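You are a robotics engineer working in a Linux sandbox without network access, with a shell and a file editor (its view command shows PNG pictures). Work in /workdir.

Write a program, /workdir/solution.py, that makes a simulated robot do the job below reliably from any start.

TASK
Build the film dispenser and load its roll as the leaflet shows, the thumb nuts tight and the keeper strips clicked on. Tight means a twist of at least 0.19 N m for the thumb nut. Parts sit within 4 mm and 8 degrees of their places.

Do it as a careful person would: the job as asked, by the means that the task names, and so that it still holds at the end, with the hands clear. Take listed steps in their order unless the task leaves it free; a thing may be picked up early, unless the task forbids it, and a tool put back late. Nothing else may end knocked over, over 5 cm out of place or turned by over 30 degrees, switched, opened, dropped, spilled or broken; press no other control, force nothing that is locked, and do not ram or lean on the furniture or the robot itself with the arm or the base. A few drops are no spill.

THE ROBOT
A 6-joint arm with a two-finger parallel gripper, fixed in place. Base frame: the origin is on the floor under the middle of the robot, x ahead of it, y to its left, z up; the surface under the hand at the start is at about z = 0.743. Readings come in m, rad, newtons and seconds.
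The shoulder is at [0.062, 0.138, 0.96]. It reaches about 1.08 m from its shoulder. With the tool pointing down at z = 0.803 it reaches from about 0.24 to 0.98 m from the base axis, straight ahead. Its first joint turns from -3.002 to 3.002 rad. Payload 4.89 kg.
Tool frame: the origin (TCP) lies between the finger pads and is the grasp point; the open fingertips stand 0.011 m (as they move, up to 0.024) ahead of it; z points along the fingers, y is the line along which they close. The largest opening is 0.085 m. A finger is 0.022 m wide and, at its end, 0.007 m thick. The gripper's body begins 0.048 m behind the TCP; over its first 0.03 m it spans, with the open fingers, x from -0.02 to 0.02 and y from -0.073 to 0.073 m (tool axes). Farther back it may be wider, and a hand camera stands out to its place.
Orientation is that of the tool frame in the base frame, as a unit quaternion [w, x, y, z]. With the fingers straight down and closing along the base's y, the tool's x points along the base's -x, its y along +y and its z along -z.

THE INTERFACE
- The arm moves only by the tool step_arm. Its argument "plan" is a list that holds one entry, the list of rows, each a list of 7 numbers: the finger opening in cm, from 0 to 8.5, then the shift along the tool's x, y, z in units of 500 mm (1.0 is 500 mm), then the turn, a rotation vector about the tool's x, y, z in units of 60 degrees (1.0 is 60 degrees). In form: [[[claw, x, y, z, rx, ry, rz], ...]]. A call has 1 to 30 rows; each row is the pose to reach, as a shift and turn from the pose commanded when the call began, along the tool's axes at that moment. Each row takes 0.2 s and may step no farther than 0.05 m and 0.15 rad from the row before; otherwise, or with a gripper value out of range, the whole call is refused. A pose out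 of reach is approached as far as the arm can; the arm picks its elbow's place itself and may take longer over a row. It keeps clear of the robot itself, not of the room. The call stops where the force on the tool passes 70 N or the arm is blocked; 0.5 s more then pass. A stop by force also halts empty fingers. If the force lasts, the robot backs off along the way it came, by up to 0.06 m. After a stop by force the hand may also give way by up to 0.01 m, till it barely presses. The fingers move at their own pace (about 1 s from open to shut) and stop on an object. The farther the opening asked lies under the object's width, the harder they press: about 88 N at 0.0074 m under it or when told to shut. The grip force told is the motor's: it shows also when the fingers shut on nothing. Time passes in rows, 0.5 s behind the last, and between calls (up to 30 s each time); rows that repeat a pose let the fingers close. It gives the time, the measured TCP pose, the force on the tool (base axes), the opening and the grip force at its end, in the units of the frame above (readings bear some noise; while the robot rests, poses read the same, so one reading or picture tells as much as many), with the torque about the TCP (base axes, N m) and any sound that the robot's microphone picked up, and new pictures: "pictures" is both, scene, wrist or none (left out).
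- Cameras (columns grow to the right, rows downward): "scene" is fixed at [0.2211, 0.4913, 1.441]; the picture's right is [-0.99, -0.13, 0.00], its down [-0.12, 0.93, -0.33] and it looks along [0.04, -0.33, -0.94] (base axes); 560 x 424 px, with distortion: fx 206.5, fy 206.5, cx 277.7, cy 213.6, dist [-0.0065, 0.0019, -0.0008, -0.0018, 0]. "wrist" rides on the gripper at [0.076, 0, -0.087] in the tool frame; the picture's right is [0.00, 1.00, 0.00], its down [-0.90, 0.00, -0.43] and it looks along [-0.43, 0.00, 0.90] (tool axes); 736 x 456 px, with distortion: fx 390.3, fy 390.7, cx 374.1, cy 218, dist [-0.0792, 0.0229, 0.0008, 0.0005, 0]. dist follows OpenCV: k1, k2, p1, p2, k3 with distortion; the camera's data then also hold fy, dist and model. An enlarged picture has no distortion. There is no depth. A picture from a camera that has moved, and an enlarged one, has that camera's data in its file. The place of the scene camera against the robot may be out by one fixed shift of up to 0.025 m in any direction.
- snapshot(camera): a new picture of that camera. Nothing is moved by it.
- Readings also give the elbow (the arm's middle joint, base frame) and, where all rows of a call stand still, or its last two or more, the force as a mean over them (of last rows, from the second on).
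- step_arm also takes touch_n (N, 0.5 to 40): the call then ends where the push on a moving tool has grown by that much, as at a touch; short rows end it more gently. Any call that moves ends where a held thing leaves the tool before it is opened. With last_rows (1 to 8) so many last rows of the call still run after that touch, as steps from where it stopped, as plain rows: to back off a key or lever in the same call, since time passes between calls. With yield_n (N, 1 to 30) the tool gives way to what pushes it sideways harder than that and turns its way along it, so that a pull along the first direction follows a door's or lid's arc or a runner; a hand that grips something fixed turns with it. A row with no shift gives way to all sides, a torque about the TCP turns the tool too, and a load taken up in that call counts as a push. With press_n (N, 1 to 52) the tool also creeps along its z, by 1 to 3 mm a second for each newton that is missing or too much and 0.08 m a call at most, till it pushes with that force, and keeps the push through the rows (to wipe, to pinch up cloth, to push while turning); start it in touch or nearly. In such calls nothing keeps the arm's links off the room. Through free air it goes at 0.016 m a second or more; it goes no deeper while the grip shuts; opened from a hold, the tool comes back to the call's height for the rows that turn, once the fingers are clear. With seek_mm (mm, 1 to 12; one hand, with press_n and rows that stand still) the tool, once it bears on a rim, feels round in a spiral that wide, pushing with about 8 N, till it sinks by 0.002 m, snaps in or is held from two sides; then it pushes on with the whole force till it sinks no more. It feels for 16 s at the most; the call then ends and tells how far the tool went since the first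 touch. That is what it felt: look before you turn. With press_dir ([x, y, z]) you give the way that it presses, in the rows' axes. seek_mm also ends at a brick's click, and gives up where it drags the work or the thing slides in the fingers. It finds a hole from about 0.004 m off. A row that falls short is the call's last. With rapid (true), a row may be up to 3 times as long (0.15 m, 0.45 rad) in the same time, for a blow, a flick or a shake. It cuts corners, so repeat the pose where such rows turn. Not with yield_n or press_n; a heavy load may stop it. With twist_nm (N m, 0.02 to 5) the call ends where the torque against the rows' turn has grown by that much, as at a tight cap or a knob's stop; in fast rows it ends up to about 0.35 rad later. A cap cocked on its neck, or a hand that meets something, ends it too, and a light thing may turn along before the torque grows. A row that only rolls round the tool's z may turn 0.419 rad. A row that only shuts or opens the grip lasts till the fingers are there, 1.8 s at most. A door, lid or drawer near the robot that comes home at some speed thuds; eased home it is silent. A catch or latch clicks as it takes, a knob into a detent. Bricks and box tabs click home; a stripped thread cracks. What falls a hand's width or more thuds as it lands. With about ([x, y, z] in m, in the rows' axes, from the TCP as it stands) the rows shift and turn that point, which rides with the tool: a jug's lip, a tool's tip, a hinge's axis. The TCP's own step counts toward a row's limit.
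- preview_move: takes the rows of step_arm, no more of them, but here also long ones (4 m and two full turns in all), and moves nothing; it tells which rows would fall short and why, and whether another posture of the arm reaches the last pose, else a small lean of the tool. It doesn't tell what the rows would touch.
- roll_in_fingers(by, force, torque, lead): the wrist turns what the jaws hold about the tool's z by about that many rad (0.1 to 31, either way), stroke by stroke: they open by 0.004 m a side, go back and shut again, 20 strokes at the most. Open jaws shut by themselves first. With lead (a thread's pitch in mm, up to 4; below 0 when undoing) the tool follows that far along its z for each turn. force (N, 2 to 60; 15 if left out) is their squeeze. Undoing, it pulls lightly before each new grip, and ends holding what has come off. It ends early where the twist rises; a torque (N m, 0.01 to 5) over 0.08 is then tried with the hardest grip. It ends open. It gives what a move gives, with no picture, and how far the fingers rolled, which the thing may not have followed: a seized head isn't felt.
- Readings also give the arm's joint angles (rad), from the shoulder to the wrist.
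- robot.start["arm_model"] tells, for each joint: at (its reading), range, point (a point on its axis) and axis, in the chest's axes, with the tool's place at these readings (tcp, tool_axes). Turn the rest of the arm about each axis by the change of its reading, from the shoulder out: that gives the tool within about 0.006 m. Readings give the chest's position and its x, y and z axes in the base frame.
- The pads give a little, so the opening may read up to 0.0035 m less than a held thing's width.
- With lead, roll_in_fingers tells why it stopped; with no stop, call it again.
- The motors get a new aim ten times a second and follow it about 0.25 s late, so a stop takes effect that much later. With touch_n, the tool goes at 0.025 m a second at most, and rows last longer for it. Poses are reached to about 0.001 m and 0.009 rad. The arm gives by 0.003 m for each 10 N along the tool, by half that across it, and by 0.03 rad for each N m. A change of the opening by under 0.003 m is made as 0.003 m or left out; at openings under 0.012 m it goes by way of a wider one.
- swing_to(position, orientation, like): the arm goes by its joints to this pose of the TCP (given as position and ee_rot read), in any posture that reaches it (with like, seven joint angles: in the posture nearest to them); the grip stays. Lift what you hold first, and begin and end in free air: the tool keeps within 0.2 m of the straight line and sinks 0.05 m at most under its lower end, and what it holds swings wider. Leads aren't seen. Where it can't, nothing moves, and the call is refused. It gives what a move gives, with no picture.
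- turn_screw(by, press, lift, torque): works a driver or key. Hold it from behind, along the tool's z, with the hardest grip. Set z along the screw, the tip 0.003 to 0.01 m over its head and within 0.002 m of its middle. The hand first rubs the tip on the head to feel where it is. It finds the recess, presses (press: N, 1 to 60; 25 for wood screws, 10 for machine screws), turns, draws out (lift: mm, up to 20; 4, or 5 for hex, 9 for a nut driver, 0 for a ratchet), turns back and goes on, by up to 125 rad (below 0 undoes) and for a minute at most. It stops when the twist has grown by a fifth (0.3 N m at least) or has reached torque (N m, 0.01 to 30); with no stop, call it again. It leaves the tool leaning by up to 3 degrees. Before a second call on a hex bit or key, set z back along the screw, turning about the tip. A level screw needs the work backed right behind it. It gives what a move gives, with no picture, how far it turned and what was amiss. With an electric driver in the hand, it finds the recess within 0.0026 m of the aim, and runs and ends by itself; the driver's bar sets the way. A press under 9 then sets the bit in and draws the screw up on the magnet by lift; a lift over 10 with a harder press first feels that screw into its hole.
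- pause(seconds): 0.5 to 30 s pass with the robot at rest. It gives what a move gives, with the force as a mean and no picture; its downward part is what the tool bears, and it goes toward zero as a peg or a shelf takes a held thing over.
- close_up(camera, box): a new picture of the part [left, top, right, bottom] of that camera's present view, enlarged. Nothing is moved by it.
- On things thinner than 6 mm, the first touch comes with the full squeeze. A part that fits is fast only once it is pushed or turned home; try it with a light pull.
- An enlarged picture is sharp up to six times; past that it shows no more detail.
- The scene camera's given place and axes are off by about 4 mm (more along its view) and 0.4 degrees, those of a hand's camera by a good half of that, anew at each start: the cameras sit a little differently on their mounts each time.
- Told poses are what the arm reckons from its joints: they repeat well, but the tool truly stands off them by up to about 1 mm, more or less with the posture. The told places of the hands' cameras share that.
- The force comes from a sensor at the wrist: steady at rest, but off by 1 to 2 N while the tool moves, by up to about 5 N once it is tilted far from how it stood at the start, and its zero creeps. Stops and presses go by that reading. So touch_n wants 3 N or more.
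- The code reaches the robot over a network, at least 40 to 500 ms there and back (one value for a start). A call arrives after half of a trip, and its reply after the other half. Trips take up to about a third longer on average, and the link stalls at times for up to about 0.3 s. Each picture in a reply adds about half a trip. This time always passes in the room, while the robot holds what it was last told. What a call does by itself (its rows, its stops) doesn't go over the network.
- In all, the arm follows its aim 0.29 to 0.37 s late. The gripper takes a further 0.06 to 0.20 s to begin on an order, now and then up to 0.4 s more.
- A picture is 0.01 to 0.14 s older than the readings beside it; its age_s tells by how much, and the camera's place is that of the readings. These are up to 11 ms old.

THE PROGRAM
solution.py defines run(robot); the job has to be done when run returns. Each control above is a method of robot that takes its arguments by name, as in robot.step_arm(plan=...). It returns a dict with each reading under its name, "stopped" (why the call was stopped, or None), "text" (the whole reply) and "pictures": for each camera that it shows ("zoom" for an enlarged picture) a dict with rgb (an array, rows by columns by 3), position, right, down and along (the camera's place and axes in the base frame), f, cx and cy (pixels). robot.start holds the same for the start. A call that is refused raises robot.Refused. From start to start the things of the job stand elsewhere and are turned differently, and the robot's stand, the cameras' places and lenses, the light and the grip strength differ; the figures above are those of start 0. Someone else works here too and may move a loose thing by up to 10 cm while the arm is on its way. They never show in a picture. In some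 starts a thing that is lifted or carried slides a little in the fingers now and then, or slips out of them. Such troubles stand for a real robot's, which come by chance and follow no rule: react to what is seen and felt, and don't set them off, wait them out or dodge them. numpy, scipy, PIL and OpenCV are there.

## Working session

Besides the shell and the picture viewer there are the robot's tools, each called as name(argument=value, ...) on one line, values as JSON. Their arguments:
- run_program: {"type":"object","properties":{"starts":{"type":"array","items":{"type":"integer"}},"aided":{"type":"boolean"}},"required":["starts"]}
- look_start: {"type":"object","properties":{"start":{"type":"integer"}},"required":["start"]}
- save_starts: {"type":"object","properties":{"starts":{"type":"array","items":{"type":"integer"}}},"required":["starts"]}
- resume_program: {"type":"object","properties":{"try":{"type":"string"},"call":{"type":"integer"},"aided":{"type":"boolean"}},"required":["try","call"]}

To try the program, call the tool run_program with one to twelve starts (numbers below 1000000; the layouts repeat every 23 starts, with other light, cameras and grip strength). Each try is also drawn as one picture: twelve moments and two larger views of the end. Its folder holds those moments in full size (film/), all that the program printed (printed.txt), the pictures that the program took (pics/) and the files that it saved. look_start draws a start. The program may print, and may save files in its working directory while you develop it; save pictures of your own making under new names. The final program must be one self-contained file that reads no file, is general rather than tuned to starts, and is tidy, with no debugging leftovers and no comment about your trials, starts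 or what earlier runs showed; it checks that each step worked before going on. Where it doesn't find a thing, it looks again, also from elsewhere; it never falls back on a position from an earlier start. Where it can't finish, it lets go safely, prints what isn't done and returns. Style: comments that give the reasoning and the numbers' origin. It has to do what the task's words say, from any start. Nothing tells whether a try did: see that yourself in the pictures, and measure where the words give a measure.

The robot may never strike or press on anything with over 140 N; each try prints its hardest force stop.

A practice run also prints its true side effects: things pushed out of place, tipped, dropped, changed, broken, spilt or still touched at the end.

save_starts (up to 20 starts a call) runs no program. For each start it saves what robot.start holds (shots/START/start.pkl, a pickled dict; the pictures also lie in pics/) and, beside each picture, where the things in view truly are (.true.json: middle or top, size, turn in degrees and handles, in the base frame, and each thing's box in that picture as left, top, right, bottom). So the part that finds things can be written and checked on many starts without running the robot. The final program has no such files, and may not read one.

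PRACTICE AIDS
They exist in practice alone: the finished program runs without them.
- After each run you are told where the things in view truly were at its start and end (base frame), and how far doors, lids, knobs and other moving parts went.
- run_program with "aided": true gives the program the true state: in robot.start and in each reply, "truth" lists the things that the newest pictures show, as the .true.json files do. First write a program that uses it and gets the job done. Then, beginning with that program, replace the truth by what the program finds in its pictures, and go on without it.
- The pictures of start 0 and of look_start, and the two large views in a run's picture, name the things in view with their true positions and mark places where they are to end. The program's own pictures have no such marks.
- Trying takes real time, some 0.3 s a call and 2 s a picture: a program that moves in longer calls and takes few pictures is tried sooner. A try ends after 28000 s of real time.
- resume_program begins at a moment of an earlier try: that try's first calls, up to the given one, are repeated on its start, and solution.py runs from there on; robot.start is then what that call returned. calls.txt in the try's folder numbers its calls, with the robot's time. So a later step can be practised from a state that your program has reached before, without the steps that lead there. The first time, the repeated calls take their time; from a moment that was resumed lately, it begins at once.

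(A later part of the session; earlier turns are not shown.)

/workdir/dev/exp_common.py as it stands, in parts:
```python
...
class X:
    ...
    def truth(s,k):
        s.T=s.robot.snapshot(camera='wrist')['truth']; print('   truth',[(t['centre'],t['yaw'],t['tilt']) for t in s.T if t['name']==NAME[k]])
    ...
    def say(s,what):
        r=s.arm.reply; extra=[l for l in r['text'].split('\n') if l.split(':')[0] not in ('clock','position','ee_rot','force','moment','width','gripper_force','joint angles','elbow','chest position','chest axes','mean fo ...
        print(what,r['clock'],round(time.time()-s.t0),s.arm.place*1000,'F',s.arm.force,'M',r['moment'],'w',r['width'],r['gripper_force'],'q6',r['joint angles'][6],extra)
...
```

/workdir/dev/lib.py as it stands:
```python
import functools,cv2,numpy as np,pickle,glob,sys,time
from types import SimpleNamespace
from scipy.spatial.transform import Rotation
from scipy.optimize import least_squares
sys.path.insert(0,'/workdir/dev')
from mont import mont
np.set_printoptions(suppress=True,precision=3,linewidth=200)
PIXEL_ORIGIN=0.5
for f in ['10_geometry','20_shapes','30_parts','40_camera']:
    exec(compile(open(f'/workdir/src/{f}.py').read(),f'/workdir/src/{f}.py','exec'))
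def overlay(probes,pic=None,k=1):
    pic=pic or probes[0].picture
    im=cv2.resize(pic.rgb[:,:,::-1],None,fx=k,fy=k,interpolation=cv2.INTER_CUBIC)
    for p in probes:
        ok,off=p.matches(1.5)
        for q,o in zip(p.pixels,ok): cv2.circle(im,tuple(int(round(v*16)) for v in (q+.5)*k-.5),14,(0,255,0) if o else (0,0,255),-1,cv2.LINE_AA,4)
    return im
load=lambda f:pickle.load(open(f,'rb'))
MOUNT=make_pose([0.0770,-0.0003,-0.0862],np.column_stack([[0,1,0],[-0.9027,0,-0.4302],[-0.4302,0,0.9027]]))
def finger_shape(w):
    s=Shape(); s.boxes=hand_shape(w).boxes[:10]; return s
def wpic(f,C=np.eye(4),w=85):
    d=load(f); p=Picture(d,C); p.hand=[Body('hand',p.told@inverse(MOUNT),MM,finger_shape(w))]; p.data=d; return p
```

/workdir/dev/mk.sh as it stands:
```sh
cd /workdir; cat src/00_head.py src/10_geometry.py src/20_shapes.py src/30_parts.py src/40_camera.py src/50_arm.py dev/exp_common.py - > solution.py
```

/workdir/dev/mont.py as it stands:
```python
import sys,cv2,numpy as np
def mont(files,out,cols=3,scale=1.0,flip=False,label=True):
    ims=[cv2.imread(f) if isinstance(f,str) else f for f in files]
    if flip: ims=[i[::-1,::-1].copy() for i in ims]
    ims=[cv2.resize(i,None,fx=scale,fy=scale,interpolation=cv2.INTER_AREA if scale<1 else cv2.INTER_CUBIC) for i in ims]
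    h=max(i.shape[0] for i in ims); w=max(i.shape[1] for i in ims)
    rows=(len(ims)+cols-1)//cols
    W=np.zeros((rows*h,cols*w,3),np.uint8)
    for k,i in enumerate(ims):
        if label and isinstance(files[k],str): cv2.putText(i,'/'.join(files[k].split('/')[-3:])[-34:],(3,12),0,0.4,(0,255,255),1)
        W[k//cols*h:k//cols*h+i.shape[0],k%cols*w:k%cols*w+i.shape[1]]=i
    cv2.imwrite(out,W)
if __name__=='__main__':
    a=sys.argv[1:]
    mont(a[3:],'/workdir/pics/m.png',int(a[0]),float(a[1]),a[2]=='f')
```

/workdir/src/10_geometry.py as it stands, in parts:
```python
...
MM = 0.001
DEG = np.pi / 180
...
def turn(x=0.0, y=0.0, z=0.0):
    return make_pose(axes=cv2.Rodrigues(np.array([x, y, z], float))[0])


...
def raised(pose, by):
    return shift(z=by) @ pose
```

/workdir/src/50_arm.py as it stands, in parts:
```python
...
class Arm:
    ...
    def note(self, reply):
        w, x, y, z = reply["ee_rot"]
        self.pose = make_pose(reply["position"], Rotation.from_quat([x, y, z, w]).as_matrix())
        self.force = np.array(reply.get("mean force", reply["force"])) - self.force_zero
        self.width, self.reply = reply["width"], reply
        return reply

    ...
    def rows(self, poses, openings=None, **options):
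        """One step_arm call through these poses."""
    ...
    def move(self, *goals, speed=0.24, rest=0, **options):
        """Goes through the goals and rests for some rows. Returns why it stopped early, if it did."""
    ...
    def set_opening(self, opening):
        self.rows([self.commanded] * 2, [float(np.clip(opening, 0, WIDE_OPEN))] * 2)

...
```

```bash
cd /workdir; cat runs/014_start0/calls.txt | cut -c1-160; cat runs/014_start0/printed.txt | cut -c1-400; awk '/^def run/,0' solution.py; ls runs/014_start0; cat dev/cal1.py
```

```text
1 0.2 s snapshot
2 4.2 s step_arm
3 4.7 s snapshot
4 6.6 s step_arm
5 8.7 s step_arm
6 10.1 s step_arm
7 11.4 s step_arm
8 12.7 s step_arm
9 14.1 s step_arm
10 16.3 s step_arm
11 20.6 s step_arm
12 20.9 s snapshot
13 22.6 s step_arm
14 26.4 s step_arm
15 28.2 s step_arm
16 30.0 s step_arm
17 30.4 s snapshot
18 35.3 s step_arm
19 37.8 s step_arm
20 38.1 s snapshot
21 40.1 s step_arm
22 42.2 s step_arm
23 43.6 s step_arm
24 45.0 s step_arm
25 46.3 s step_arm
26 47.6 s step_arm
27 49.7 s step_arm
28 54.4 s step_arm
29 57.3 s step_arm
30 57.6 s snapshot
31 59.2 s step_arm
32 63.2 s step_arm
33 64.9 s step_arm
34 66.6 s step_arm
35 67.0 s snapshot
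36 70.4 s step_arm
37 70.9 s snapshot
38 72.9 s step_arm
39 75.1 s step_arm
40 76.4 s step_arm
41 78.3 s step_arm
42 83.4 s step_arm
43 83.8 s snapshot
44 85.7 s step_arm
45 87.0 s step_arm
46 89.6 s step_arm
47 91.5 s step_arm
48 91.8 s snapshot
   pic 0 [('cheek', 0.89, [-0.5, -0.3, 0.2, 0.0, 0.0, 6.0])]
at grasp 14.1 7 [475.9 570.7 791.8] F [-0.32 -0.09  0.01] M [-0.03, -0.04, 0.01] w 0.0305 0.0 q6 1.442 []
shut 16.3 8 [475.8 570.7 791.8] F [-0.36 -0.16  0.09] M [0.0, -0.02, 0.01] w 0.0076 87.4 q6 1.442 []
   pic 1 [('cheek', 0.92, [0.2, 0.5, 0.1, -1.6, -2.4, 4.8]), ('base', 1.0, [0.4, 0.2, 0.1, 0.0, 0.0, 2.7])]
above 22.6 13 [658.6 301.5 824.6] F [-0.47 -0.29  0.14] M [-0.02, -0.03, 0.01] w 0.0076 87.7 q6 -0.489 []
[658.89 301.25 801.19]
down 26.4 15 [658.9 301.5 802. ] F [ 0.13 -0.59  1.64] M [0.02, 0.03, 0.0] w 0.0076 87.3 q6 -0.489 ["stopped in row 14: the force on the tool changed by as much as was asked; the commanded pose now lies on the row's line, as far along as the tool got"]
   pic 2 [('cheek', 0.88, [-0.1, -0.3, 0.2, -1.2, -0.2, 3.4]), ('base', 0.94, [0.1, 0.0, -0.3, 0.4, 0.2, 1.9])]
   pic 3 [('cheek', 0.92, [-0.1, -0.2, -0.3, 0.0, 0.0, 5.9])]
at grasp 47.6 24 [430.5 730.6 791.3] F [ 0.11 -0.32  0.08] M [0.01, -0.01, 0.0] w 0.03 0.1 q6 -2.786 []
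shut 49.7 26 [430.5 730.6 791.2] F [-0.09 -0.43  0.13] M [-0.01, -0.05, 0.0] w 0.0076 87.6 q6 -2.786 []
   pic 4 [('cheek', 0.9, [0.1, -0.3, 0.4, 3.0, 2.4, 3.8]), ('base', 0.98, [-0.1, 0.6, 0.1, 0.0, 0.0, 0.8]), ('cheek', 0.96, [-0.8, -0.3, 0.2, 0.0, 0.0, -0.8])]
above 59.2 32 [541.4 426.6 824.2] F [-0.31 -0.53 -0.08] M [-0.02, -0.01, 0.0] w 0.0076 87.5 q6 -0.237 []
[541.28 426.49 801.06]
down 63.2 34 [541.1 426.5 801.7] F [-0.81 -0.43  1.02] M [-0.07, -0.05, 0.0] w 0.0076 87.9 q6 -0.237 ["stopped in row 14: the force on the tool changed by as much as was asked; the commanded pose now lies on the row's line, as far along as the tool got"]
   pic 5 [('cheek', 0.84, [-0.1, 0.1, 0.2, -1.3, 0.6, -0.3]), ('base', 0.83, [-0.1, 0.1, -0.1, -0.3, 0.6, 1.1])]
   pic 6 [('nut', 0.93, [-0.1, -0.5, -0.1, 0.0, 0.0, 0.0])]
at grasp 76.4 40 [283.9 456.2 771.1] F [-0.43  0.07  0.42] M [-0.04, -0.02, 0.0] w 0.04 0.8 q6 -0.072 []
shut 78.3 42 [283.9 456.2 771.1] F [-0.56 -0.17  1.67] M [-0.05, -0.02, 0.0] w 0.0244 32.7 q6 -0.072 []
   pic 7 [('nut', 0.72, [-0.2, -0.4, -0.8, 0.0, 0.0, 0.0]), ('base', 0.95, [0.1, 0.3, -0.2, 0.0, 0.0, 1.5]), ('cheek', 0.66, [-0.0, -0.5, 0.1, 0.0, 0.0, -0.3])]
[ 0.37  0.74 29.03]
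above 87.0 48 [490.6 435.4 806.2] F [-0.25 -0.27 -0.19] M [0.0, -0.03, 0.01] w 0.0244 32.8 q6 1.37 []
[490.71 435.06 785.88]
down 89.6 50 [490.8 434.7 792.9] F [ 0.05 -0.37  0.51] M [-0.03, 0.02, 0.02] w 0.0244 32.3 q6 1.368 ["stopped in row 9: the force on the tool changed by as much as was asked; the commanded pose now lies on the row's line, as far along as the tool got"]
press 91.5 51 [490.8 434.7 792.9] F [-1.42 -1.24  7.33] M [-0.06, 0.07, 0.01] w 0.0244 32.5 q6 1.368 []
   truth [([0.28, 0.695, 0.751], -57.0, 0), ([0.491, 0.435, 0.773], 73.0, 0), ([0.573, 0.597, 0.751], 11.0, 0), ([0.217, 0.521, 0.751], 29.0, 0)]
def run(robot):
    x=X(robot); a=x.arm
    base=x.get('base')[0]; fitted=[]
    for side,ch in zip((1,-1),x.get('cheek')):
        z=CHEEK.top*S-0.018+0.024
        grips=[shift(0,(CHEEK.wall/2-CHEEK.half_width)*S,z)@turn(z=0 if side<0 else np.pi)@DOWN]
        grip=x.pick(ch,grips,0.03,0.006,CHEEK.wall*S)
        grip,base,seat,_=x.hover('cheek',grip,base,[cheek_seat(side)],0.03,fitted)
        goal=base.pose@seat@inverse(grip)
        a.settle(raised(goal,0.023)); x.say('above'); print(goal[:3,3]*1000)
        a.move(raised(goal,-0.003),speed=0.01,touch_n=6); x.say('down')
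        if a.place[2]>goal[2,3]+0.002:
            a.rows([a.commanded]*3,press_n=12,seek_mm=3); x.say('seek')
        a.set_opening(0.02); a.move(raised(goal,0.07),rest=2)
        p=x.pic(); b=Body('cheek',base.pose@seat,S); f=Fit(b,[p],[.001,.001,.001,.005,.005,.01]); x.show(f,Fit(base,[p],[.001,.001,.001,.005,.005,.01],[b])); fitted.append(f.body)
    nut=x.get('nut')[1]
    grips=[turn(z=t)@shift(z=0.004+fingertip(0.024))@DOWN for t in np.arange(0,6.28,0.2)]
    grip=x.pick(nut,grips,0.04,0.004,0.024,spread=(.002,.002,.0003,0,0,0))
    seats=[shift(*(stud_places()[2]+[0,0,CHEEK.foot])*S)@turn(z=t) for t in np.arange(0,6.28,0.1)]
    seats=[min(seats,key=lambda q:(q@inverse(grip))[0,0])]
    grip,base,seat,_=x.hover('nut',grip,base,seats,0.04,fitted,spread=(.001,.0005,.0005,.0,.0,0))
    print(inverse(grip)[:3,3]*1000)
    goal=base.pose@seat@inverse(grip)
    a.settle(raised(goal,0.02)); x.say('above'); print(goal[:3,3]*1000)
    a.move(goal,speed=0.01,touch_n=5); x.say('down')
    a.rows([a.commanded]*5,press_n=8); x.say('press')
    x.truth('nut')
calls.txt
film
film.png
o00.png
o01.png
o02.png
o03.png
o04.png
o05.png
o06.png
o07.png
pics
printed.txt
solution.py
exec(open('/workdir/dev/lib.py').read())
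import json
SC={0: 0.9957,6:1.1343}
for st in (0,6):
    b=[x for x in json.load(open(f'/workdir/shots/{st}/pics/000_scene.true.json'))['things'] if x['name']=='dispenser base'][0]
    base=Body('base',shift(*b['centre'][:2],b['foot_top_z'][0])@turn(z=b['yaw']*DEG),SC[st]*MM)
    for suffix in ('','z'):
      C=np.eye(4)
      for rnd in range(2):
        pics=[wpic(f'/workdir/runs/010_start{st}/b{k}{suffix}.pkl',C) for k in range(10)]
        t=time.time()
        fits=[Fit(base,[p],np.array([.003,.003,.003,.005,.005,.01])/(1+4*rnd)) for p in pics]
        print(time.time()-t,np.array([f.support for f in fits]))
        M=[]
        for f in fits:
            p=f.probes[0]; ok,off=p.matches(1.5); M.append((p.picture,p.points[ok],p.pixels[ok]+off[ok,None]*p.normals[ok],p.normals[ok]))
        def res(x):
            B=Body('base',base.pose@nudge(x[:6]),base.scale*(1+x[6])); Cn=C@nudge(x[7:13])
            return np.concatenate([((pic.to_pixels(apply(inverse(pic.told@Cn),B.to_world(P)))-px)*n).sum(1) for pic,P,px,n in M])
        r=least_squares(res,np.zeros(13),x_scale=1e-3,loss='soft_l1',f_scale=0.5)
        base=Body('base',base.pose@nudge(r.x[:6]),base.scale*(1+r.x[6])); C=C@nudge(r.x[7:13])
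        print('rms',r.fun.std(),'scale',base.scale*1000,'place',base.place*1000,'rot',rotation_vector(base.pose)/DEG,'C(tool)',MOUNT[:3,:3]@C[:3,3]*1000,rotation_vector(C)/DEG)
      for f in fits: print('   ',f.change*1000)
    if st==0: mont([overlay(f.probes) for f in fits[:3]+fits[5:6]],'/workdir/pics/m.png',2,1)
```

View /workdir/start0/pics/000_wrist.png

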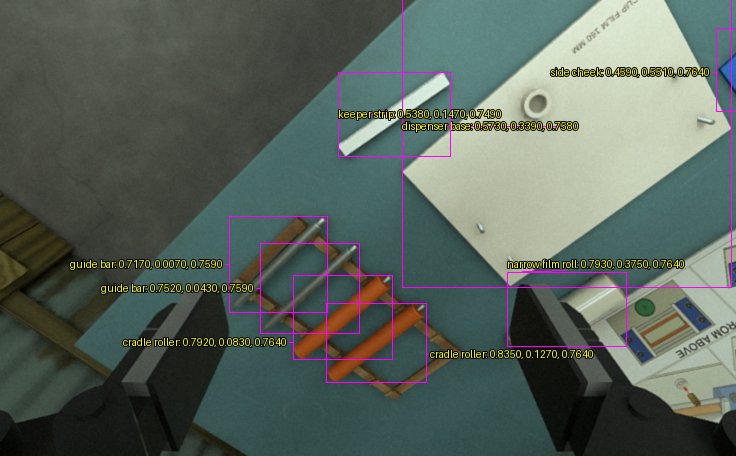

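View /workdir/start0/pics/000_scene.png

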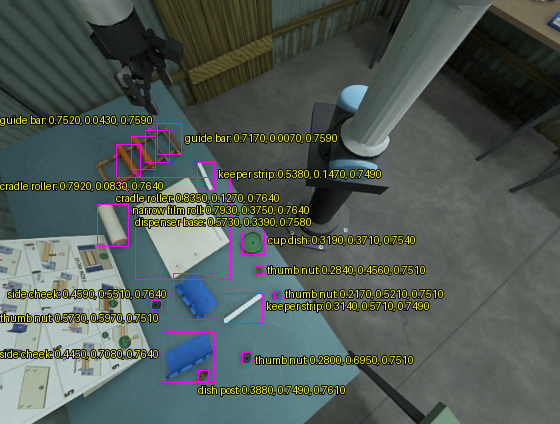

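```bash
cd /workdir; ls runs/014_start0/pics | tail; python3 dev/mont.py 2 1 f runs/014_start0/o01.png runs/014_start0/o06.png runs/014_start0/o07.png runs/014_start0/pics/$(ls runs/014_start0/pics | grep png | tail -1)
```

```text
038_wrist.json
038_wrist.png
044_wrist.json
044_wrist.png
047_wrist.json
047_wrist.png
055_wrist.json
055_wrist.png
061_wrist.json
061_wrist.png
```

View /workdir/pics/m.png

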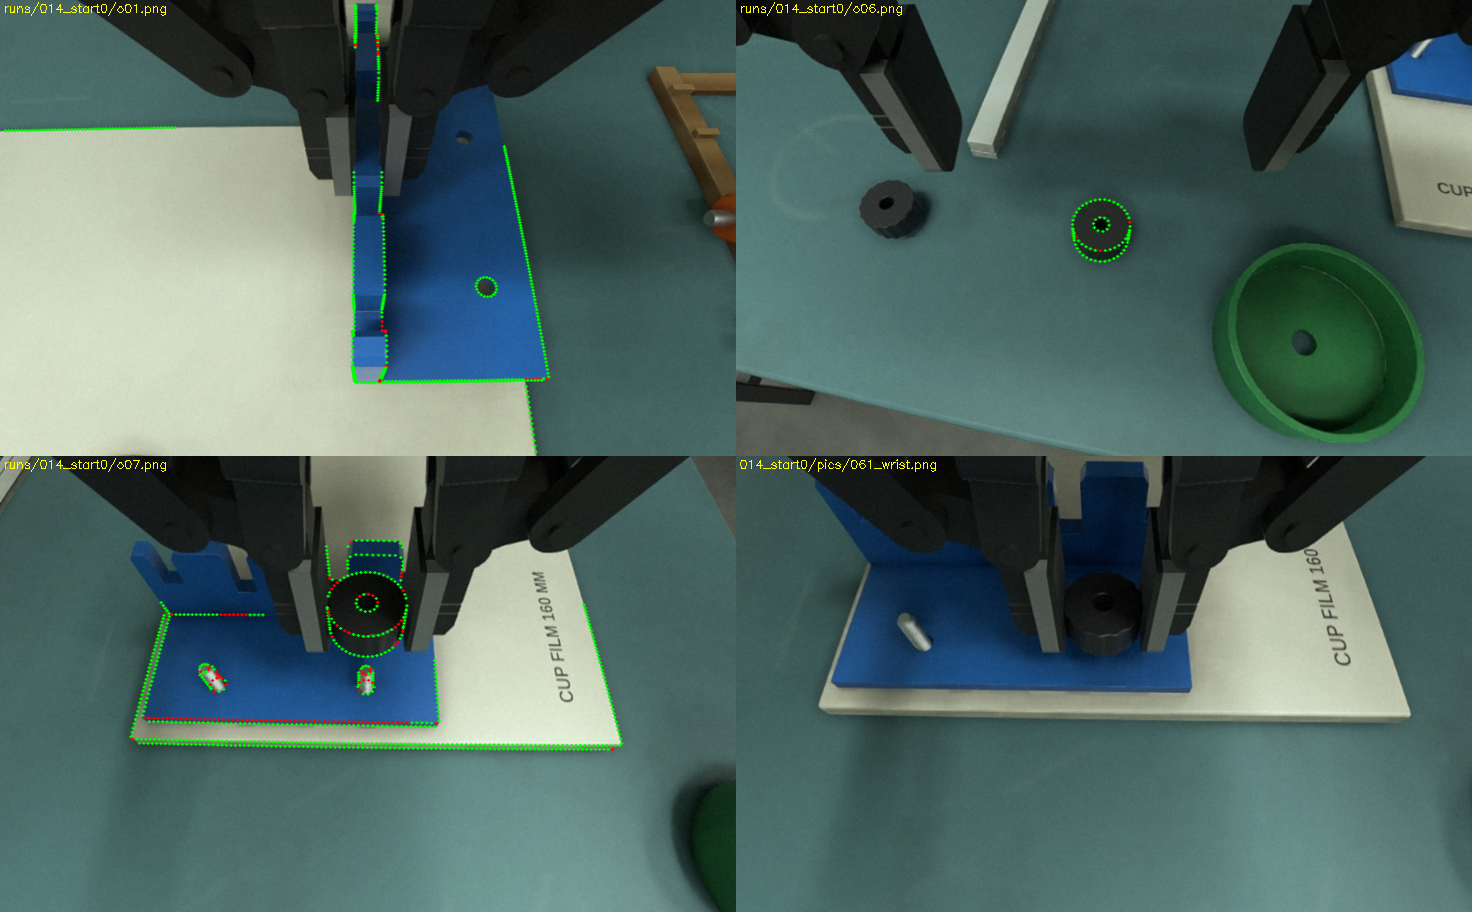

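```bash
cd /workdir; sh dev/mk.sh <<'EOF'
def run(robot):
    x=X(robot); a=x.arm
    x.say('start')
    a.set_opening(0.032); a.move(raised(a.pose,0.003),rest=2); a.set_opening(0.02); x.say('regrip')
    a.rows([a.commanded]*5,press_n=4); x.say('press')
    x.truth('nut')
    for k in range(2):
        a.rows([a.commanded@turn(z=t) for t in np.arange(1,4)*0.2]+[a.commanded@turn(z=0.6)]*2,press_n=4,twist_nm=0.15); x.say('turn'); x.truth('nut')
    r=a.note(robot.roll_in_fingers(by=6.28,force=15,lead=1.0)); x.say('roll'); x.truth('nut'); print(r.keys())
EOF
```

```text
(no output)
```

resume_program(try="014_start0", call=48, aided=true)

```text
start 0: the program ran to its end; ended at 134 s after 12 calls; force stops 0; side effects: none; picture: runs/015_start0/film.png
truly, at the start (base frame, m): dispenser base middle [0.573, 0.339, 0.758], turned -47.0 degrees; side cheek middle [0.459, 0.551, 0.764], turned -130.0 degrees; side cheek middle [0.445, 0.708, 0.764], turned -57.0 degrees; cradle roller middle [0.792, 0.083, 0.764], turned -45.0 degrees; guide bar middle [0.717, 0.007, 0.759], turned -45.0 degrees; cradle roller middle [0.835, 0.127, 0.764], turned -45.0 degrees; guide bar middle [0.752, 0.043, 0.759], turned -45.0 degrees; narrow film roll middle [0.793, 0.375, 0.764], turned -48.0 degrees; dish post middle [0.388, 0.749, 0.761], turned 160.0 degrees; cup dish middle [0.319, 0.371, 0.754], turned -36.0 degrees; thumb nut middle [0.28, 0.695, 0.751], turned -57.0 degrees; thumb nut middle [0.284, 0.456, 0.751], turned 172.0 degrees; thumb nut middle [0.573, 0.597, 0.751], turned 11.0 degrees; thumb nut middle [0.217, 0.521, 0.751], turned 29.0 degrees; keeper strip middle [0.314, 0.571, 0.749], turned 132.0 degrees; keeper strip middle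 [0.538, 0.147, 0.749], turned 35.0 degrees
truly, at the end (base frame, m): dispenser base middle [0.573, 0.339, 0.758], turned -47.0 degrees; side cheek middle [0.676, 0.282, 0.775], turned -47.0 degrees; side cheek middle [0.523, 0.446, 0.775], turned 133.0 degrees; cradle roller middle [0.792, 0.083, 0.764], turned -45.0 degrees; guide bar middle [0.717, 0.007, 0.759], turned -45.0 degrees; cradle roller middle [0.835, 0.127, 0.764], turned -45.0 degrees; guide bar middle [0.752, 0.043, 0.759], turned -45.0 degrees; narrow film roll middle [0.793, 0.375, 0.764], turned -48.0 degrees; dish post middle [0.388, 0.749, 0.761], turned 160.0 degrees; cup dish middle [0.319, 0.371, 0.754], turned -36.0 degrees; thumb nut middle [0.28, 0.695, 0.751], turned -57.0 degrees; thumb nut middle [0.491, 0.435, 0.772], turned 4.0 degrees; thumb nut middle [0.573, 0.597, 0.751], turned 11.0 degrees; thumb nut middle [0.217, 0.521, 0.751], turned 29.0 degrees; keeper strip middle [0.314, 0.571, 0.749], turned 132.0 degrees; keeper strip middle [0.538, 0.147, 0.749], turned 35.0 degrees
start 91.8 1 [490.8 434.7 792.8] F [-1.4 -1.   7.3] M [-0.07, 0.05, 0.01] w 0.0244 32.5 q6 1.368 ['taken']
regrip 97.7 3 [490.8 434.7 792.9] F [0.14 0.05 0.32] M [0.0, 0.0, 0.0] w 0.0244 32.2 q6 1.368 []
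press 99.7 5 [490.8 434.7 792.9] F [-0.48 -0.46  3.68] M [0.0, 0.03, 0.0] w 0.0244 32.1 q6 1.368 []
   truth [([0.28, 0.695, 0.751], -57.0, 0), ([0.491, 0.435, 0.773], 73.0, 0), ([0.573, 0.597, 0.751], 11.0, 0), ([0.217, 0.521, 0.751], 29.0, 0)]
turn 102.1 8 [490.9 434.8 792.8] F [-0.3  -0.16  3.76] M [-0.06, -0.01, 0.01] w 0.0244 31.9 q6 1.967 []
   truth [([0.28, 0.695, 0.751], -57.0, 0), ([0.491, 0.435, 0.773], 39.0, 0), ([0.573, 0.597, 0.751], 11.0, 0), ([0.217, 0.521, 0.751], 29.0, 0)]
turn 104.5 10 [491.1 434.8 792.7] F [-0.45 -0.08  3.44] M [-0.05, -0.01, 0.01] w 0.0244 32.1 q6 2.571 []
   truth [([0.28, 0.695, 0.751], -57.0, 0), ([0.491, 0.435, 0.773], 4.0, 0), ([0.573, 0.597, 0.751], 11.0, 0), ([0.217, 0.521, 0.751], 29.0, 0)]
roll 133.8 29 [490.8 434.4 792. ] F [-0.13  0.42 -0.14] M [-0.05, -0.01, 0.0] w 0.0356 0.0 q6 2.562 ['fingers rolled: 6.283', 'strokes: 3']
   truth [([0.28, 0.695, 0.751], -57.0, 0), ([0.491, 0.435, 0.772], 4.0, 0), ([0.573, 0.597, 0.751], 11.0, 0), ([0.217, 0.521, 0.751], 29.0, 0)]
dict_keys(['stopped', 'text', 'clock', 'position', 'ee_rot', 'force', 'mean force', 'moment', 'width', 'gripper_force', 'joint angles', 'elbow', 'chest position', 'chest axes', 'fingers rolled', 'strokes', 'truth', 'pictures'])
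```

```bash
cd /workdir; cat runs/015_start0/calls.txt | tail -3; sh dev/mk.sh <<'EOF'
def run(robot):
    x=X(robot); a=x.arm
    x.say('start')
    a.opening=0.031
    q=a.reply['joint angles'][6]
    def roll(rows,**kw):
        plan=[[100*o,0,0,z/0.5,0,0,t/(60*DEG)] for o,z,t in rows]
        r=a.note(robot.step_arm(plan=[plan],**kw)); a.commanded=a.pose; return r
    roll([(0.031,-0.003,t) for t in np.linspace(0,-2.6-q,14)[1:]]); x.say('back')
    for k in range(6):
        ts=np.linspace(0,5.2,14)[1:]
        rows=[(0.021,0,0)]+[(0.021,t/6.283*MM,t) for t in ts]+[(0.031,5.2/6.283*MM,5.2)]+[(0.031,5.2/6.283*MM,5.2-t) for t in ts]
        r=roll(rows,twist_nm=0.15); x.say('stroke'); x.truth('nut')
        if r['stopped']: break
    x.truth('base')
EOF
```

```text
58 104.8 s snapshot
59 133.8 s roll_in_fingers
60 134.2 s snapshot
```

resume_program(try="015_start0", call=60, aided=true)

```text
start 0: the program crashed; ended at 135 s after 2 calls; force stops 0; side effects: none; picture: runs/016_start0/film.png
truly, at the start (base frame, m): dispenser base middle [0.573, 0.339, 0.758], turned -47.0 degrees; side cheek middle [0.459, 0.551, 0.764], turned -130.0 degrees; side cheek middle [0.445, 0.708, 0.764], turned -57.0 degrees; cradle roller middle [0.792, 0.083, 0.764], turned -45.0 degrees; guide bar middle [0.717, 0.007, 0.759], turned -45.0 degrees; cradle roller middle [0.835, 0.127, 0.764], turned -45.0 degrees; guide bar middle [0.752, 0.043, 0.759], turned -45.0 degrees; narrow film roll middle [0.793, 0.375, 0.764], turned -48.0 degrees; dish post middle [0.388, 0.749, 0.761], turned 160.0 degrees; cup dish middle [0.319, 0.371, 0.754], turned -36.0 degrees; thumb nut middle [0.28, 0.695, 0.751], turned -57.0 degrees; thumb nut middle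 [0.284, 0.456, 0.751], turned 172.0 degrees; thumb nut middle [0.573, 0.597, 0.751], turned 11.0 degrees; thumb nut middle [0.217, 0.521, 0.751], turned 29.0 degrees; keeper strip middle [0.314, 0.571, 0.749], turned 132.0 degrees; keeper strip middle [0.538, 0.147, 0.749], turned 35.0 degrees
truly, at the end (base frame, m): dispenser base middle [0.573, 0.339, 0.758], turned -47.0 degrees; side cheek middle [0.676, 0.282, 0.775], turned -47.0 degrees; side cheek middle [0.523, 0.446, 0.775], turned 133.0 degrees; cradle roller middle [0.792, 0.083, 0.764], turned -45.0 degrees; guide bar middle [0.717, 0.007, 0.759], turned -45.0 degrees; cradle roller middle [0.835, 0.127, 0.764], turned -45.0 degrees; guide bar middle [0.752, 0.043, 0.759], turned -45.0 degrees; narrow film roll middle [0.793, 0.375, 0.764], turned -48.0 degrees; dish post middle [0.388, 0.749, 0.761], turned 160.0 degrees; cup dish middle [0.319, 0.371, 0.754], turned -36.0 degrees; thumb nut middle [0.28, 0.695, 0.751], turned -57.0 degrees; thumb nut middle [0.491, 0.435, 0.772], turned 4.0 degrees; thumb nut middle [0.573, 0.597, 0.751], turned 11.0 degrees; thumb nut middle [0.217, 0.521, 0.751], turned 29.0 degrees; keeper strip middle [0.314, 0.571, 0.749], turned 132.0 degrees; keeper strip middle [0.538, 0.147, 0.749], turned 35.0 degrees
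start 134.2 1 [490.7 434.3 791.6] F [-0.1  0.6 -0.1] M [-0.08, -0.01, 0.0] w 0.0356 0.0 q6 2.562 ['taken']
Traceback (most recent call last):
  File "solution.py", line 775, in run
    roll([(0.031,-0.003,t) for t in np.linspace(0,-2.6-q,14)[1:]]); x.say('back')
    ~~~~^^^^^^^^^^^^^^^^^^^^^^^^^^^^^^^^^^^^^^^^^^^^^^^^^^^^^^^^^^
  File "solution.py", line 774, in roll
    r=a.note(robot.step_arm(plan=[plan],**kw)); a.commanded=a.pose; return r
             ~~~~~~~~~~~~~~^^^^^^^^^^^^^^^^^^
Refused: row 1 steps farther than a row can; nothing moved
```

```bash
cd /workdir; sh dev/mk.sh <<'EOF'
def run(robot):
    x=X(robot); a=x.arm
    x.say('start')
    a.opening=0.031
    q=a.reply['joint angles'][6]
    def roll(rows,**kw):
        plan=[[100*o,0,0,z/0.5,0,0,t/(60*DEG)] for o,z,t in rows]
        r=a.note(robot.step_arm(plan=[plan],**kw)); a.commanded=a.pose; return r
    roll([(0.031,-0.003,t) for t in np.linspace(0,-2.6-q,14)]); x.say('back')
    for k in range(6):
        ts=np.linspace(0,5.2,14)[1:]
        rows=[(0.021,0,0)]+[(0.021,0,t) for t in ts]+[(0.031,0,5.2)]+[(0.031,0,5.2-t) for t in ts]+[(0.031,0.0008,0)]
        r=roll(rows,twist_nm=0.15); x.say('stroke'); x.truth('nut')
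        if r['stopped']: break
    x.truth('base')
EOF
```

```text
(no output)
```

resume_program(try="015_start0", call=60, aided=true)

```text
start 0: the program ran to its end; ended at 187 s after 15 calls; force stops 0; side effects: none; picture: runs/017_start0/film.png
truly, at the start (base frame, m): dispenser base middle [0.573, 0.339, 0.758], turned -47.0 degrees; side cheek middle [0.459, 0.551, 0.764], turned -130.0 degrees; side cheek middle [0.445, 0.708, 0.764], turned -57.0 degrees; cradle roller middle [0.792, 0.083, 0.764], turned -45.0 degrees; guide bar middle [0.717, 0.007, 0.759], turned -45.0 degrees; cradle roller middle [0.835, 0.127, 0.764], turned -45.0 degrees; guide bar middle [0.752, 0.043, 0.759], turned -45.0 degrees; narrow film roll middle [0.793, 0.375, 0.764], turned -48.0 degrees; dish post middle [0.388, 0.749, 0.761], turned 160.0 degrees; cup dish middle [0.319, 0.371, 0.754], turned -36.0 degrees; thumb nut middle [0.28, 0.695, 0.751], turned -57.0 degrees; thumb nut middle [0.284, 0.456, 0.751], turned 172.0 degrees; thumb nut middle [0.573, 0.597, 0.751], turned 11.0 degrees; thumb nut middle [0.217, 0.521, 0.751], turned 29.0 degrees; keeper strip middle [0.314, 0.571, 0.749], turned 132.0 degrees; keeper strip middle [0.538, 0.147, 0.749], turned 35.0 degrees
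truly, at the end (base frame, m): dispenser base middle [0.573, 0.339, 0.758], turned -47.0 degrees; side cheek middle [0.676, 0.282, 0.775], turned -47.0 degrees; side cheek middle [0.523, 0.446, 0.775], turned 133.0 degrees; cradle roller middle [0.792, 0.083, 0.764], turned -45.0 degrees; guide bar middle [0.717, 0.007, 0.759], turned -45.0 degrees; cradle roller middle [0.835, 0.127, 0.764], turned -45.0 degrees; guide bar middle [0.752, 0.043, 0.759], turned -45.0 degrees; narrow film roll middle [0.793, 0.375, 0.764], turned -48.0 degrees; dish post middle [0.388, 0.749, 0.761], turned 160.0 degrees; cup dish middle [0.319, 0.371, 0.754], turned -36.0 degrees; thumb nut middle [0.28, 0.695, 0.751], turned -57.0 degrees; thumb nut middle [0.491, 0.435, 0.767], turned 54.0 degrees; thumb nut middle [0.573, 0.597, 0.751], turned 11.0 degrees; thumb nut middle [0.217, 0.521, 0.751], turned 29.0 degrees; keeper strip middle [0.314, 0.571, 0.749], turned 132.0 degrees; keeper strip middle [0.538, 0.147, 0.749], turned 35.0 degrees
start 134.2 1 [490.6 434.4 791.5] F [-0.1  0.6 -0.1] M [-0.08, -0.01, 0.0] w 0.0356 0.1 q6 2.562 ['taken']
back 138.5 2 [490.4 434.5 794.9] F [ 0.   0.4 -0.2] M [-0.06, -0.01, 0.0] w 0.0308 0.1 q6 -2.599 []
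stroke 145.8 6 [490.8 434.7 794.1] F [-0.1  0.4 -0.2] M [-0.06, -0.03, 0.0] w 0.0311 0.1 q6 -2.595 []
   truth [([0.28, 0.695, 0.751], -57.0, 0), ([0.491, 0.435, 0.771], 73.0, 0), ([0.573, 0.597, 0.751], 11.0, 0), ([0.217, 0.521, 0.751], 29.0, 0)]
stroke 153.8 13 [490.7 434.4 793.5] F [ 0.3 -0.1  0.6] M [0.01, 0.04, 0.0] w 0.0311 0.1 q6 -2.595 []
   truth [([0.28, 0.695, 0.751], -57.0, 0), ([0.491, 0.435, 0.77], 138.0, 0), ([0.573, 0.597, 0.751], 11.0, 0), ([0.217, 0.521, 0.751], 29.0, 0)]
stroke 161.9 19 [490.7 434.8 791.8] F [-0.3 -0.1  0.1] M [0.02, -0.05, 0.0] w 0.0308 0.1 q6 -2.595 []
   truth [([0.28, 0.695, 0.751], -57.0, 0), ([0.491, 0.435, 0.77], -156.0, 0), ([0.573, 0.597, 0.751], 11.0, 0), ([0.217, 0.521, 0.751], 29.0, 0)]
stroke 170.1 25 [490.8 435.1 791.3] F [-0.4  0.   0.3] M [0.0, -0.06, -0.01] w 0.0311 0.0 q6 -2.595 []
   truth [([0.28, 0.695, 0.751], -57.0, 0), ([0.491, 0.435, 0.769], -90.0, 0), ([0.573, 0.597, 0.751], 11.0, 0), ([0.217, 0.521, 0.751], 29.0, 0)]
stroke 177.9 30 [491.1 434.9 791.2] F [-0.3  0.   0. ] M [0.0, -0.06, -0.01] w 0.0311 0.0 q6 -2.595 []
   truth [([0.28, 0.695, 0.751], -57.0, 0), ([0.491, 0.435, 0.768], -20.0, 0), ([0.573, 0.597, 0.751], 11.0, 0), ([0.217, 0.521, 0.751], 29.0, 0)]
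stroke 185.5 36 [491.  435.3 790.2] F [-0.2  0.   0.1] M [0.01, -0.03, -0.01] w 0.0311 0.6 q6 -2.597 []
   truth [([0.28, 0.695, 0.751], -57.0, 0), ([0.491, 0.435, 0.767], 54.0, 0), ([0.573, 0.597, 0.751], 11.0, 0), ([0.217, 0.521, 0.751], 29.0, 0)]
   truth [([0.573, 0.339, 0.758], -47.0, 0)]
```

```bash
cd /workdir; tail -2 runs/017_start0/calls.txt; sh dev/mk.sh <<'EOF'
def run(robot):
    x=X(robot); a=x.arm
    def roll(rows,**kw):
        plan=[[100*o,0,0,z/0.5,0,0,t/(60*DEG)] for o,z,t in rows]
        r=a.note(robot.step_arm(plan=[plan],**kw)); a.commanded=a.pose; return r
    for k in range(4):
        ts=np.linspace(0,5.2,28)[1:]
        r=roll([(0.021,0,0)]+[(0.021,0,t) for t in ts],twist_nm=0.06); x.say('stroke'); x.truth('nut')
        if r['stopped']: break
        roll([(0.031,0,0)]+[(0.031,0,-t) for t in np.linspace(0,5.2,14)[1:]]+[(0.031,0.0008,-5.2)])
    for k in range(14):
        r=roll([(0.021,0,0.1)]*3); x.say('step'); 
        if k%3==2: x.truth('nut')
    x.truth('base')
EOF
```

```text
74 185.9 s snapshot
75 186.5 s snapshot
```

resume_program(try="017_start0", call=75, aided=true)

```text
start 0: the program ran to its end; ended at 230 s after 25 calls; force stops 0; side effects: fd nut is still touched; picture: runs/018_start0/film.png
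truly, at the start (base frame, m): dispenser base middle [0.573, 0.339, 0.758], turned -47.0 degrees; side cheek middle [0.459, 0.551, 0.764], turned -130.0 degrees; side cheek middle [0.445, 0.708, 0.764], turned -57.0 degrees; cradle roller middle [0.792, 0.083, 0.764], turned -45.0 degrees; guide bar middle [0.717, 0.007, 0.759], turned -45.0 degrees; cradle roller middle [0.835, 0.127, 0.764], turned -45.0 degrees; guide bar middle [0.752, 0.043, 0.759], turned -45.0 degrees; narrow film roll middle [0.793, 0.375, 0.764], turned -48.0 degrees; dish post middle [0.388, 0.749, 0.761], turned 160.0 degrees; cup dish middle [0.319, 0.371, 0.754], turned -36.0 degrees; thumb nut middle [0.28, 0.695, 0.751], turned -57.0 degrees; thumb nut middle [0.284, 0.456, 0.751], turned 172.0 degrees; thumb nut middle [0.573, 0.597, 0.751], turned 11.0 degrees; thumb nut middle [0.217, 0.521, 0.751], turned 29.0 degrees; keeper strip middle [0.314, 0.571, 0.749], turned 132.0 degrees; keeper strip middle [0.538, 0.147, 0.749], turned 35.0 degrees
truly, at the end (base frame, m): dispenser base middle [0.573, 0.339, 0.758], turned -47.0 degrees; side cheek middle [0.676, 0.282, 0.775], turned -47.0 degrees; side cheek middle [0.523, 0.446, 0.775], turned 133.0 degrees; cradle roller middle [0.792, 0.083, 0.764], turned -45.0 degrees; guide bar middle [0.717, 0.007, 0.759], turned -45.0 degrees; cradle roller middle [0.835, 0.127, 0.764], turned -45.0 degrees; guide bar middle [0.752, 0.043, 0.759], turned -45.0 degrees; narrow film roll middle [0.793, 0.375, 0.764], turned -48.0 degrees; dish post middle [0.388, 0.749, 0.761], turned 160.0 degrees; cup dish middle [0.319, 0.371, 0.754], turned -36.0 degrees; thumb nut middle [0.28, 0.695, 0.751], turned -57.0 degrees; thumb nut middle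 [0.491, 0.435, 0.766], turned -37.0 degrees; thumb nut middle [0.573, 0.597, 0.751], turned 11.0 degrees; thumb nut middle [0.217, 0.521, 0.751], turned 29.0 degrees; keeper strip middle [0.314, 0.571, 0.749], turned 132.0 degrees; keeper strip middle [0.538, 0.147, 0.749], turned 35.0 degrees
0.597, 0.751], 11.0, 0), ([0.217, 0.521, 0.751], 29.0, 0)]
stroke 205.1 16 [490.8 434.8 788.7] F [ 0.   0.5 -0.4] M [-0.1, -0.08, -0.09] w 0.0241 24.4 q6 -0.304 ['stopped in row 15: the torque grew by the amount asked; the commanded pose is now the measured one']
   truth [([0.28, 0.695, 0.751], -57.0, 0), ([0.491, 0.435, 0.766], -17.0, 0), ([0.573, 0.597, 0.751], 11.0, 0), ([0.217, 0.521, 0.751], 29.0, 0)]
step 207.2 19 [490.8 434.8 788.7] F [-0.14  0.06  0.04] M [0.15, 0.08, 0.08] w 0.0241 23.9 q6 -0.211 []
step 208.7 21 [490.8 434.8 788.7] F [-0.06 -0.03 -0.02] M [-0.08, -0.07, 0.18] w 0.0241 24.1 q6 -0.113 []
step 210.2 23 [490.8 434.9 788.7] F [-0.04 -0.15  0.2 ] M [-0.14, -0.09, 0.15] w 0.0241 24.5 q6 -0.016 []
   truth [([0.28, 0.695, 0.751], -57.0, 0), ([0.491, 0.435, 0.766], -32.0, 0), ([0.573, 0.597, 0.751], 11.0, 0), ([0.217, 0.521, 0.751], 29.0, 0)]
step 212.3 26 [490.8 434.9 788.6] F [-0.03  0.04  0.01] M [0.12, 0.01, 0.15] w 0.0244 25.0 q6 0.084 []
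step 213.8 28 [490.8 434.9 788.6] F [-0.03 -0.25  0.29] M [0.03, -0.06, 0.13] w 0.0241 24.1 q6 0.187 []
step 215.5 29 [490.8 434.8 788.6] F [-0.23 -0.09  0.05] M [0.1, 0.02, 0.06] w 0.0235 21.9 q6 0.291 []
   truth [([0.28, 0.695, 0.751], -57.0, 0), ([0.491, 0.435, 0.766], -32.0, 0), ([0.573, 0.597, 0.751], 11.0, 0), ([0.217, 0.521, 0.751], 29.0, 0)]
step 217.5 33 [490.8 434.9 788.6] F [-0.01 -0.01 -0.14] M [0.05, 0.0, 0.13] w 0.0235 21.2 q6 0.386 []
step 219.0 35 [490.7 434.9 788.6] F [-0.32  0.01  0.31] M [-0.03, -0.01, 0.2] w 0.0241 22.4 q6 0.483 []
step 220.6 36 [490.7 434.9 788.6] F [-0.25 -0.12  0.35] M [0.0, -0.09, 0.21] w 0.0241 25.0 q6 0.586 []
   truth [([0.28, 0.695, 0.751], -57.0, 0), ([0.491, 0.435, 0.766], -36.0, 0), ([0.573, 0.597, 0.751], 11.0, 0), ([0.217, 0.521, 0.751], 29.0, 0)]
step 222.6 39 [490.7 434.9 788.5] F [-0.41  0.07  0.  ] M [-0.13, -0.06, 0.17] w 0.0244 25.1 q6 0.682 []
step 224.1 41 [490.6 435.  788.5] F [-0.19  0.25  0.19] M [0.01, -0.03, 0.16] w 0.0241 24.4 q6 0.787 []
step 225.7 43 [490.6 435.  788.5] F [-0.3   0.34 -0.22] M [0.02, -0.05, 0.09] w 0.0235 21.5 q6 0.887 []
   truth [([0.28, 0.695, 0.751], -57.0, 0), ([0.491, 0.435, 0.766], -36.0, 0), ([0.573, 0.597, 0.751], 11.0, 0), ([0.217, 0.521, 0.751], 29.0, 0)]
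step 227.8 46 [490.5 435.  788.5] F [-0.35  0.16  0.08] M [-0.05, -0.02, 0.22] w 0.0235 21.5 q6 0.983 []
step 229.3 48 [490.5 435.1 788.5] F [-0.48  0.13  0.21] M [0.13, -0.18, 0.19] w 0.0241 23.8 q6 1.084 []
   truth [([0.573, 0.339, 0.758], -47.0, 0)]
```

```bash
cd /workdir; tail -28 runs/018_start0/calls.txt | head -12; head -3 runs/018_start0/printed.txt; sh dev/mk.sh <<'EOF'
def run(robot):
    x=X(robot); a=x.arm
    def roll(rows,**kw):
        plan=[[100*o,0,0,z/0.5,0,0,t/(60*DEG)] for o,z,t in rows]
        r=a.note(robot.step_arm(plan=[plan],**kw)); a.commanded=a.pose; return r
    def tr():
        T=robot.snapshot(camera='wrist')['truth']; print('    ',[(t['centre'],t['yaw']) for t in T if t['name']=='dispenser base' or t['name']=='thumb nut' and t['centre'][2]>.755])
    roll([(0.014,0,0)]*3); x.say('hard'); tr()
    for k in range(22):
        r=roll([(0.014,0,0.06)]*3); x.say('step'); 
        if k%2==1: tr()
EOF
```

```text
73 185.5 s step_arm
74 185.9 s snapshot
75 186.5 s snapshot
76 186.9 s snapshot
77 195.7 s step_arm
78 196.0 s snapshot
79 201.1 s step_arm
80 205.1 s step_arm
81 205.5 s snapshot
82 207.2 s step_arm
83 208.7 s step_arm
84 210.2 s step_arm
stroke 195.7 9 [491.  435.1 788.9] F [ 0.   0.2 -2.5] M [-0.08, -0.09, 0.0] w 0.0241 23.8 q6 2.606 []
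   truth [([0.28, 0.695, 0.751], -57.0, 0), ([0.491, 0.435, 0.767], 115.0, 0), ([0.573, 0.597, 0.751], 11.0, 0), ([0.217, 0.521, 0.751], 29.0, 0)]
stroke 205.1 16 [490.8 434.8 788.7] F [ 0.   0.5 -0.4] M [-0.1, -0.08, -0.09] w 0.0241 24.4 q6 -0.304 ['stopped in row 15: the torque grew by the amount asked; the commanded pose is now the measured one']
```

resume_program(try="018_start0", call=81, aided=true)

```text
start 0: the program ran to its end; ended at 250 s after 36 calls; force stops 0; side effects: fd nut is still touched; picture: runs/019_start0/film.png
truly, at the start (base frame, m): dispenser base middle [0.573, 0.339, 0.758], turned -47.0 degrees; side cheek middle [0.459, 0.551, 0.764], turned -130.0 degrees; side cheek middle [0.445, 0.708, 0.764], turned -57.0 degrees; cradle roller middle [0.792, 0.083, 0.764], turned -45.0 degrees; guide bar middle [0.717, 0.007, 0.759], turned -45.0 degrees; cradle roller middle [0.835, 0.127, 0.764], turned -45.0 degrees; guide bar middle [0.752, 0.043, 0.759], turned -45.0 degrees; narrow film roll middle [0.793, 0.375, 0.764], turned -48.0 degrees; dish post middle [0.388, 0.749, 0.761], turned 160.0 degrees; cup dish middle [0.319, 0.371, 0.754], turned -36.0 degrees; thumb nut middle [0.28, 0.695, 0.751], turned -57.0 degrees; thumb nut middle [0.284, 0.456, 0.751], turned 172.0 degrees; thumb nut middle [0.573, 0.597, 0.751], turned 11.0 degrees; thumb nut middle [0.217, 0.521, 0.751], turned 29.0 degrees; keeper strip middle [0.314, 0.571, 0.749], turned 132.0 degrees; keeper strip middle [0.538, 0.147, 0.749], turned 35.0 degrees
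truly, at the end (base frame, m): dispenser base middle [0.573, 0.339, 0.758], turned -47.0 degrees; side cheek middle [0.676, 0.282, 0.775], turned -47.0 degrees; side cheek middle [0.523, 0.446, 0.775], turned 133.0 degrees; cradle roller middle [0.792, 0.083, 0.764], turned -45.0 degrees; guide bar middle [0.717, 0.007, 0.759], turned -45.0 degrees; cradle roller middle [0.835, 0.127, 0.764], turned -45.0 degrees; guide bar middle [0.752, 0.043, 0.759], turned -45.0 degrees; narrow film roll middle [0.793, 0.375, 0.764], turned -48.0 degrees; dish post middle [0.388, 0.749, 0.761], turned 160.0 degrees; cup dish middle [0.319, 0.371, 0.754], turned -36.0 degrees; thumb nut middle [0.28, 0.695, 0.751], turned -57.0 degrees; thumb nut middle [0.491, 0.435, 0.766], turned -74.0 degrees; thumb nut middle [0.573, 0.597, 0.751], turned 11.0 degrees; thumb nut middle [0.217, 0.521, 0.751], turned 29.0 degrees; keeper strip middle [0.314, 0.571, 0.749], turned 132.0 degrees; keeper strip middle [0.538, 0.147, 0.749], turned 35.0 degrees
31.0)]
step 217.2 16 [490.7 434.5 788.1] F [-0.3  -0.18  0.28] M [0.59, 0.15, 0.18] w 0.0241 81.0 q6 -0.012 []
step 218.8 18 [490.7 434.5 788.1] F [-0.03  0.04 -0.1 ] M [0.6, 0.12, 0.33] w 0.0241 81.1 q6 0.045 []
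     [([0.573, 0.339, 0.758], -47.0), ([0.491, 0.435, 0.766], -38.0)]
step 221.0 21 [490.7 434.5 788.1] F [ 0.3   0.12 -0.04] M [0.48, 0.18, 0.04] w 0.0241 81.3 q6 0.103 []
step 222.5 23 [490.7 434.6 788.1] F [-0.27 -0.12  0.12] M [0.69, 0.03, 0.35] w 0.0241 81.4 q6 0.164 []
     [([0.573, 0.339, 0.758], -47.0), ([0.491, 0.435, 0.766], -45.0)]
step 224.6 26 [490.7 434.6 788.1] F [-0.04 -0.51  0.61] M [-0.64, -0.13, 0.35] w 0.0241 81.3 q6 0.222 []
step 226.2 28 [490.7 434.6 788.1] F [ 0.57  0.04 -0.13] M [-0.7, -0.07, 0.27] w 0.0241 81.8 q6 0.283 []
     [([0.573, 0.339, 0.758], -47.0), ([0.491, 0.435, 0.766], -52.0)]
step 228.2 31 [490.7 434.6 788.1] F [-0.16 -0.42  0.26] M [-0.47, -0.13, 0.49] w 0.0241 82.1 q6 0.339 []
step 229.8 33 [490.7 434.6 788.1] F [-0.02 -0.17 -0.33] M [-0.59, -0.15, 0.43] w 0.0241 82.2 q6 0.401 []
     [([0.573, 0.339, 0.758], -47.0), ([0.491, 0.435, 0.766], -58.0)]
step 231.9 36 [490.7 434.6 788.1] F [-0.02 -0.79  0.42] M [0.72, -0.06, 0.35] w 0.0241 82.5 q6 0.457 []
step 233.6 38 [490.7 434.6 788.1] F [ 0.35 -0.14 -0.12] M [0.25, 0.09, 0.23] w 0.0241 82.6 q6 0.517 []
     [([0.573, 0.339, 0.758], -47.0), ([0.491, 0.435, 0.766], -64.0)]
step 235.7 41 [490.7 434.6 788.1] F [-0.24 -0.66  0.57] M [-0.11, -0.15, 0.66] w 0.0241 82.9 q6 0.578 []
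step 237.2 43 [490.7 434.6 788.1] F [ 0.67 -0.12 -0.19] M [0.44, 0.07, 0.41] w 0.0241 83.3 q6 0.637 []
     [([0.573, 0.339, 0.758], -47.0), ([0.491, 0.435, 0.766], -69.0)]
step 239.2 46 [490.6 434.6 788.1] F [-0.07 -0.79  0.1 ] M [0.39, 0.04, 0.44] w 0.0241 83.8 q6 0.693 []
step 240.8 48 [490.7 434.6 788.1] F [ 0.22 -0.89  0.3 ] M [0.06, 0.12, 0.42] w 0.0241 83.8 q6 0.754 []
     [([0.573, 0.339, 0.758], -47.0), ([0.491, 0.435, 0.766], -73.0)]
step 243.0 51 [490.4 434.8 788.2] F [-0.22 -0.27 -0.1 ] M [0.5, -0.02, 0.51] w 0.0244 84.0 q6 0.815 []
step 245.5 54 [490.4 434.8 788.3] F [-0.04 -0.23 -0.15] M [0.11, -0.19, 0.29] w 0.0241 83.7 q6 0.89 []
     [([0.573, 0.339, 0.758], -47.0), ([0.491, 0.435, 0.766], -74.0)]
step 247.5 57 [490.3 434.7 788.4] F [-0.27 -0.01 -0.02] M [0.38, -0.18, 0.33] w 0.0241 82.7 q6 0.939 []
step 249.1 59 [490.7 434.6 788.4] F [-0.82 -0.4  -0.21] M [0.0, 0.08, 0.1] w 0.0235 81.2 q6 1.009 []
     [([0.573, 0.339, 0.758], -47.0), ([0.491, 0.435, 0.766], -74.0)]
```

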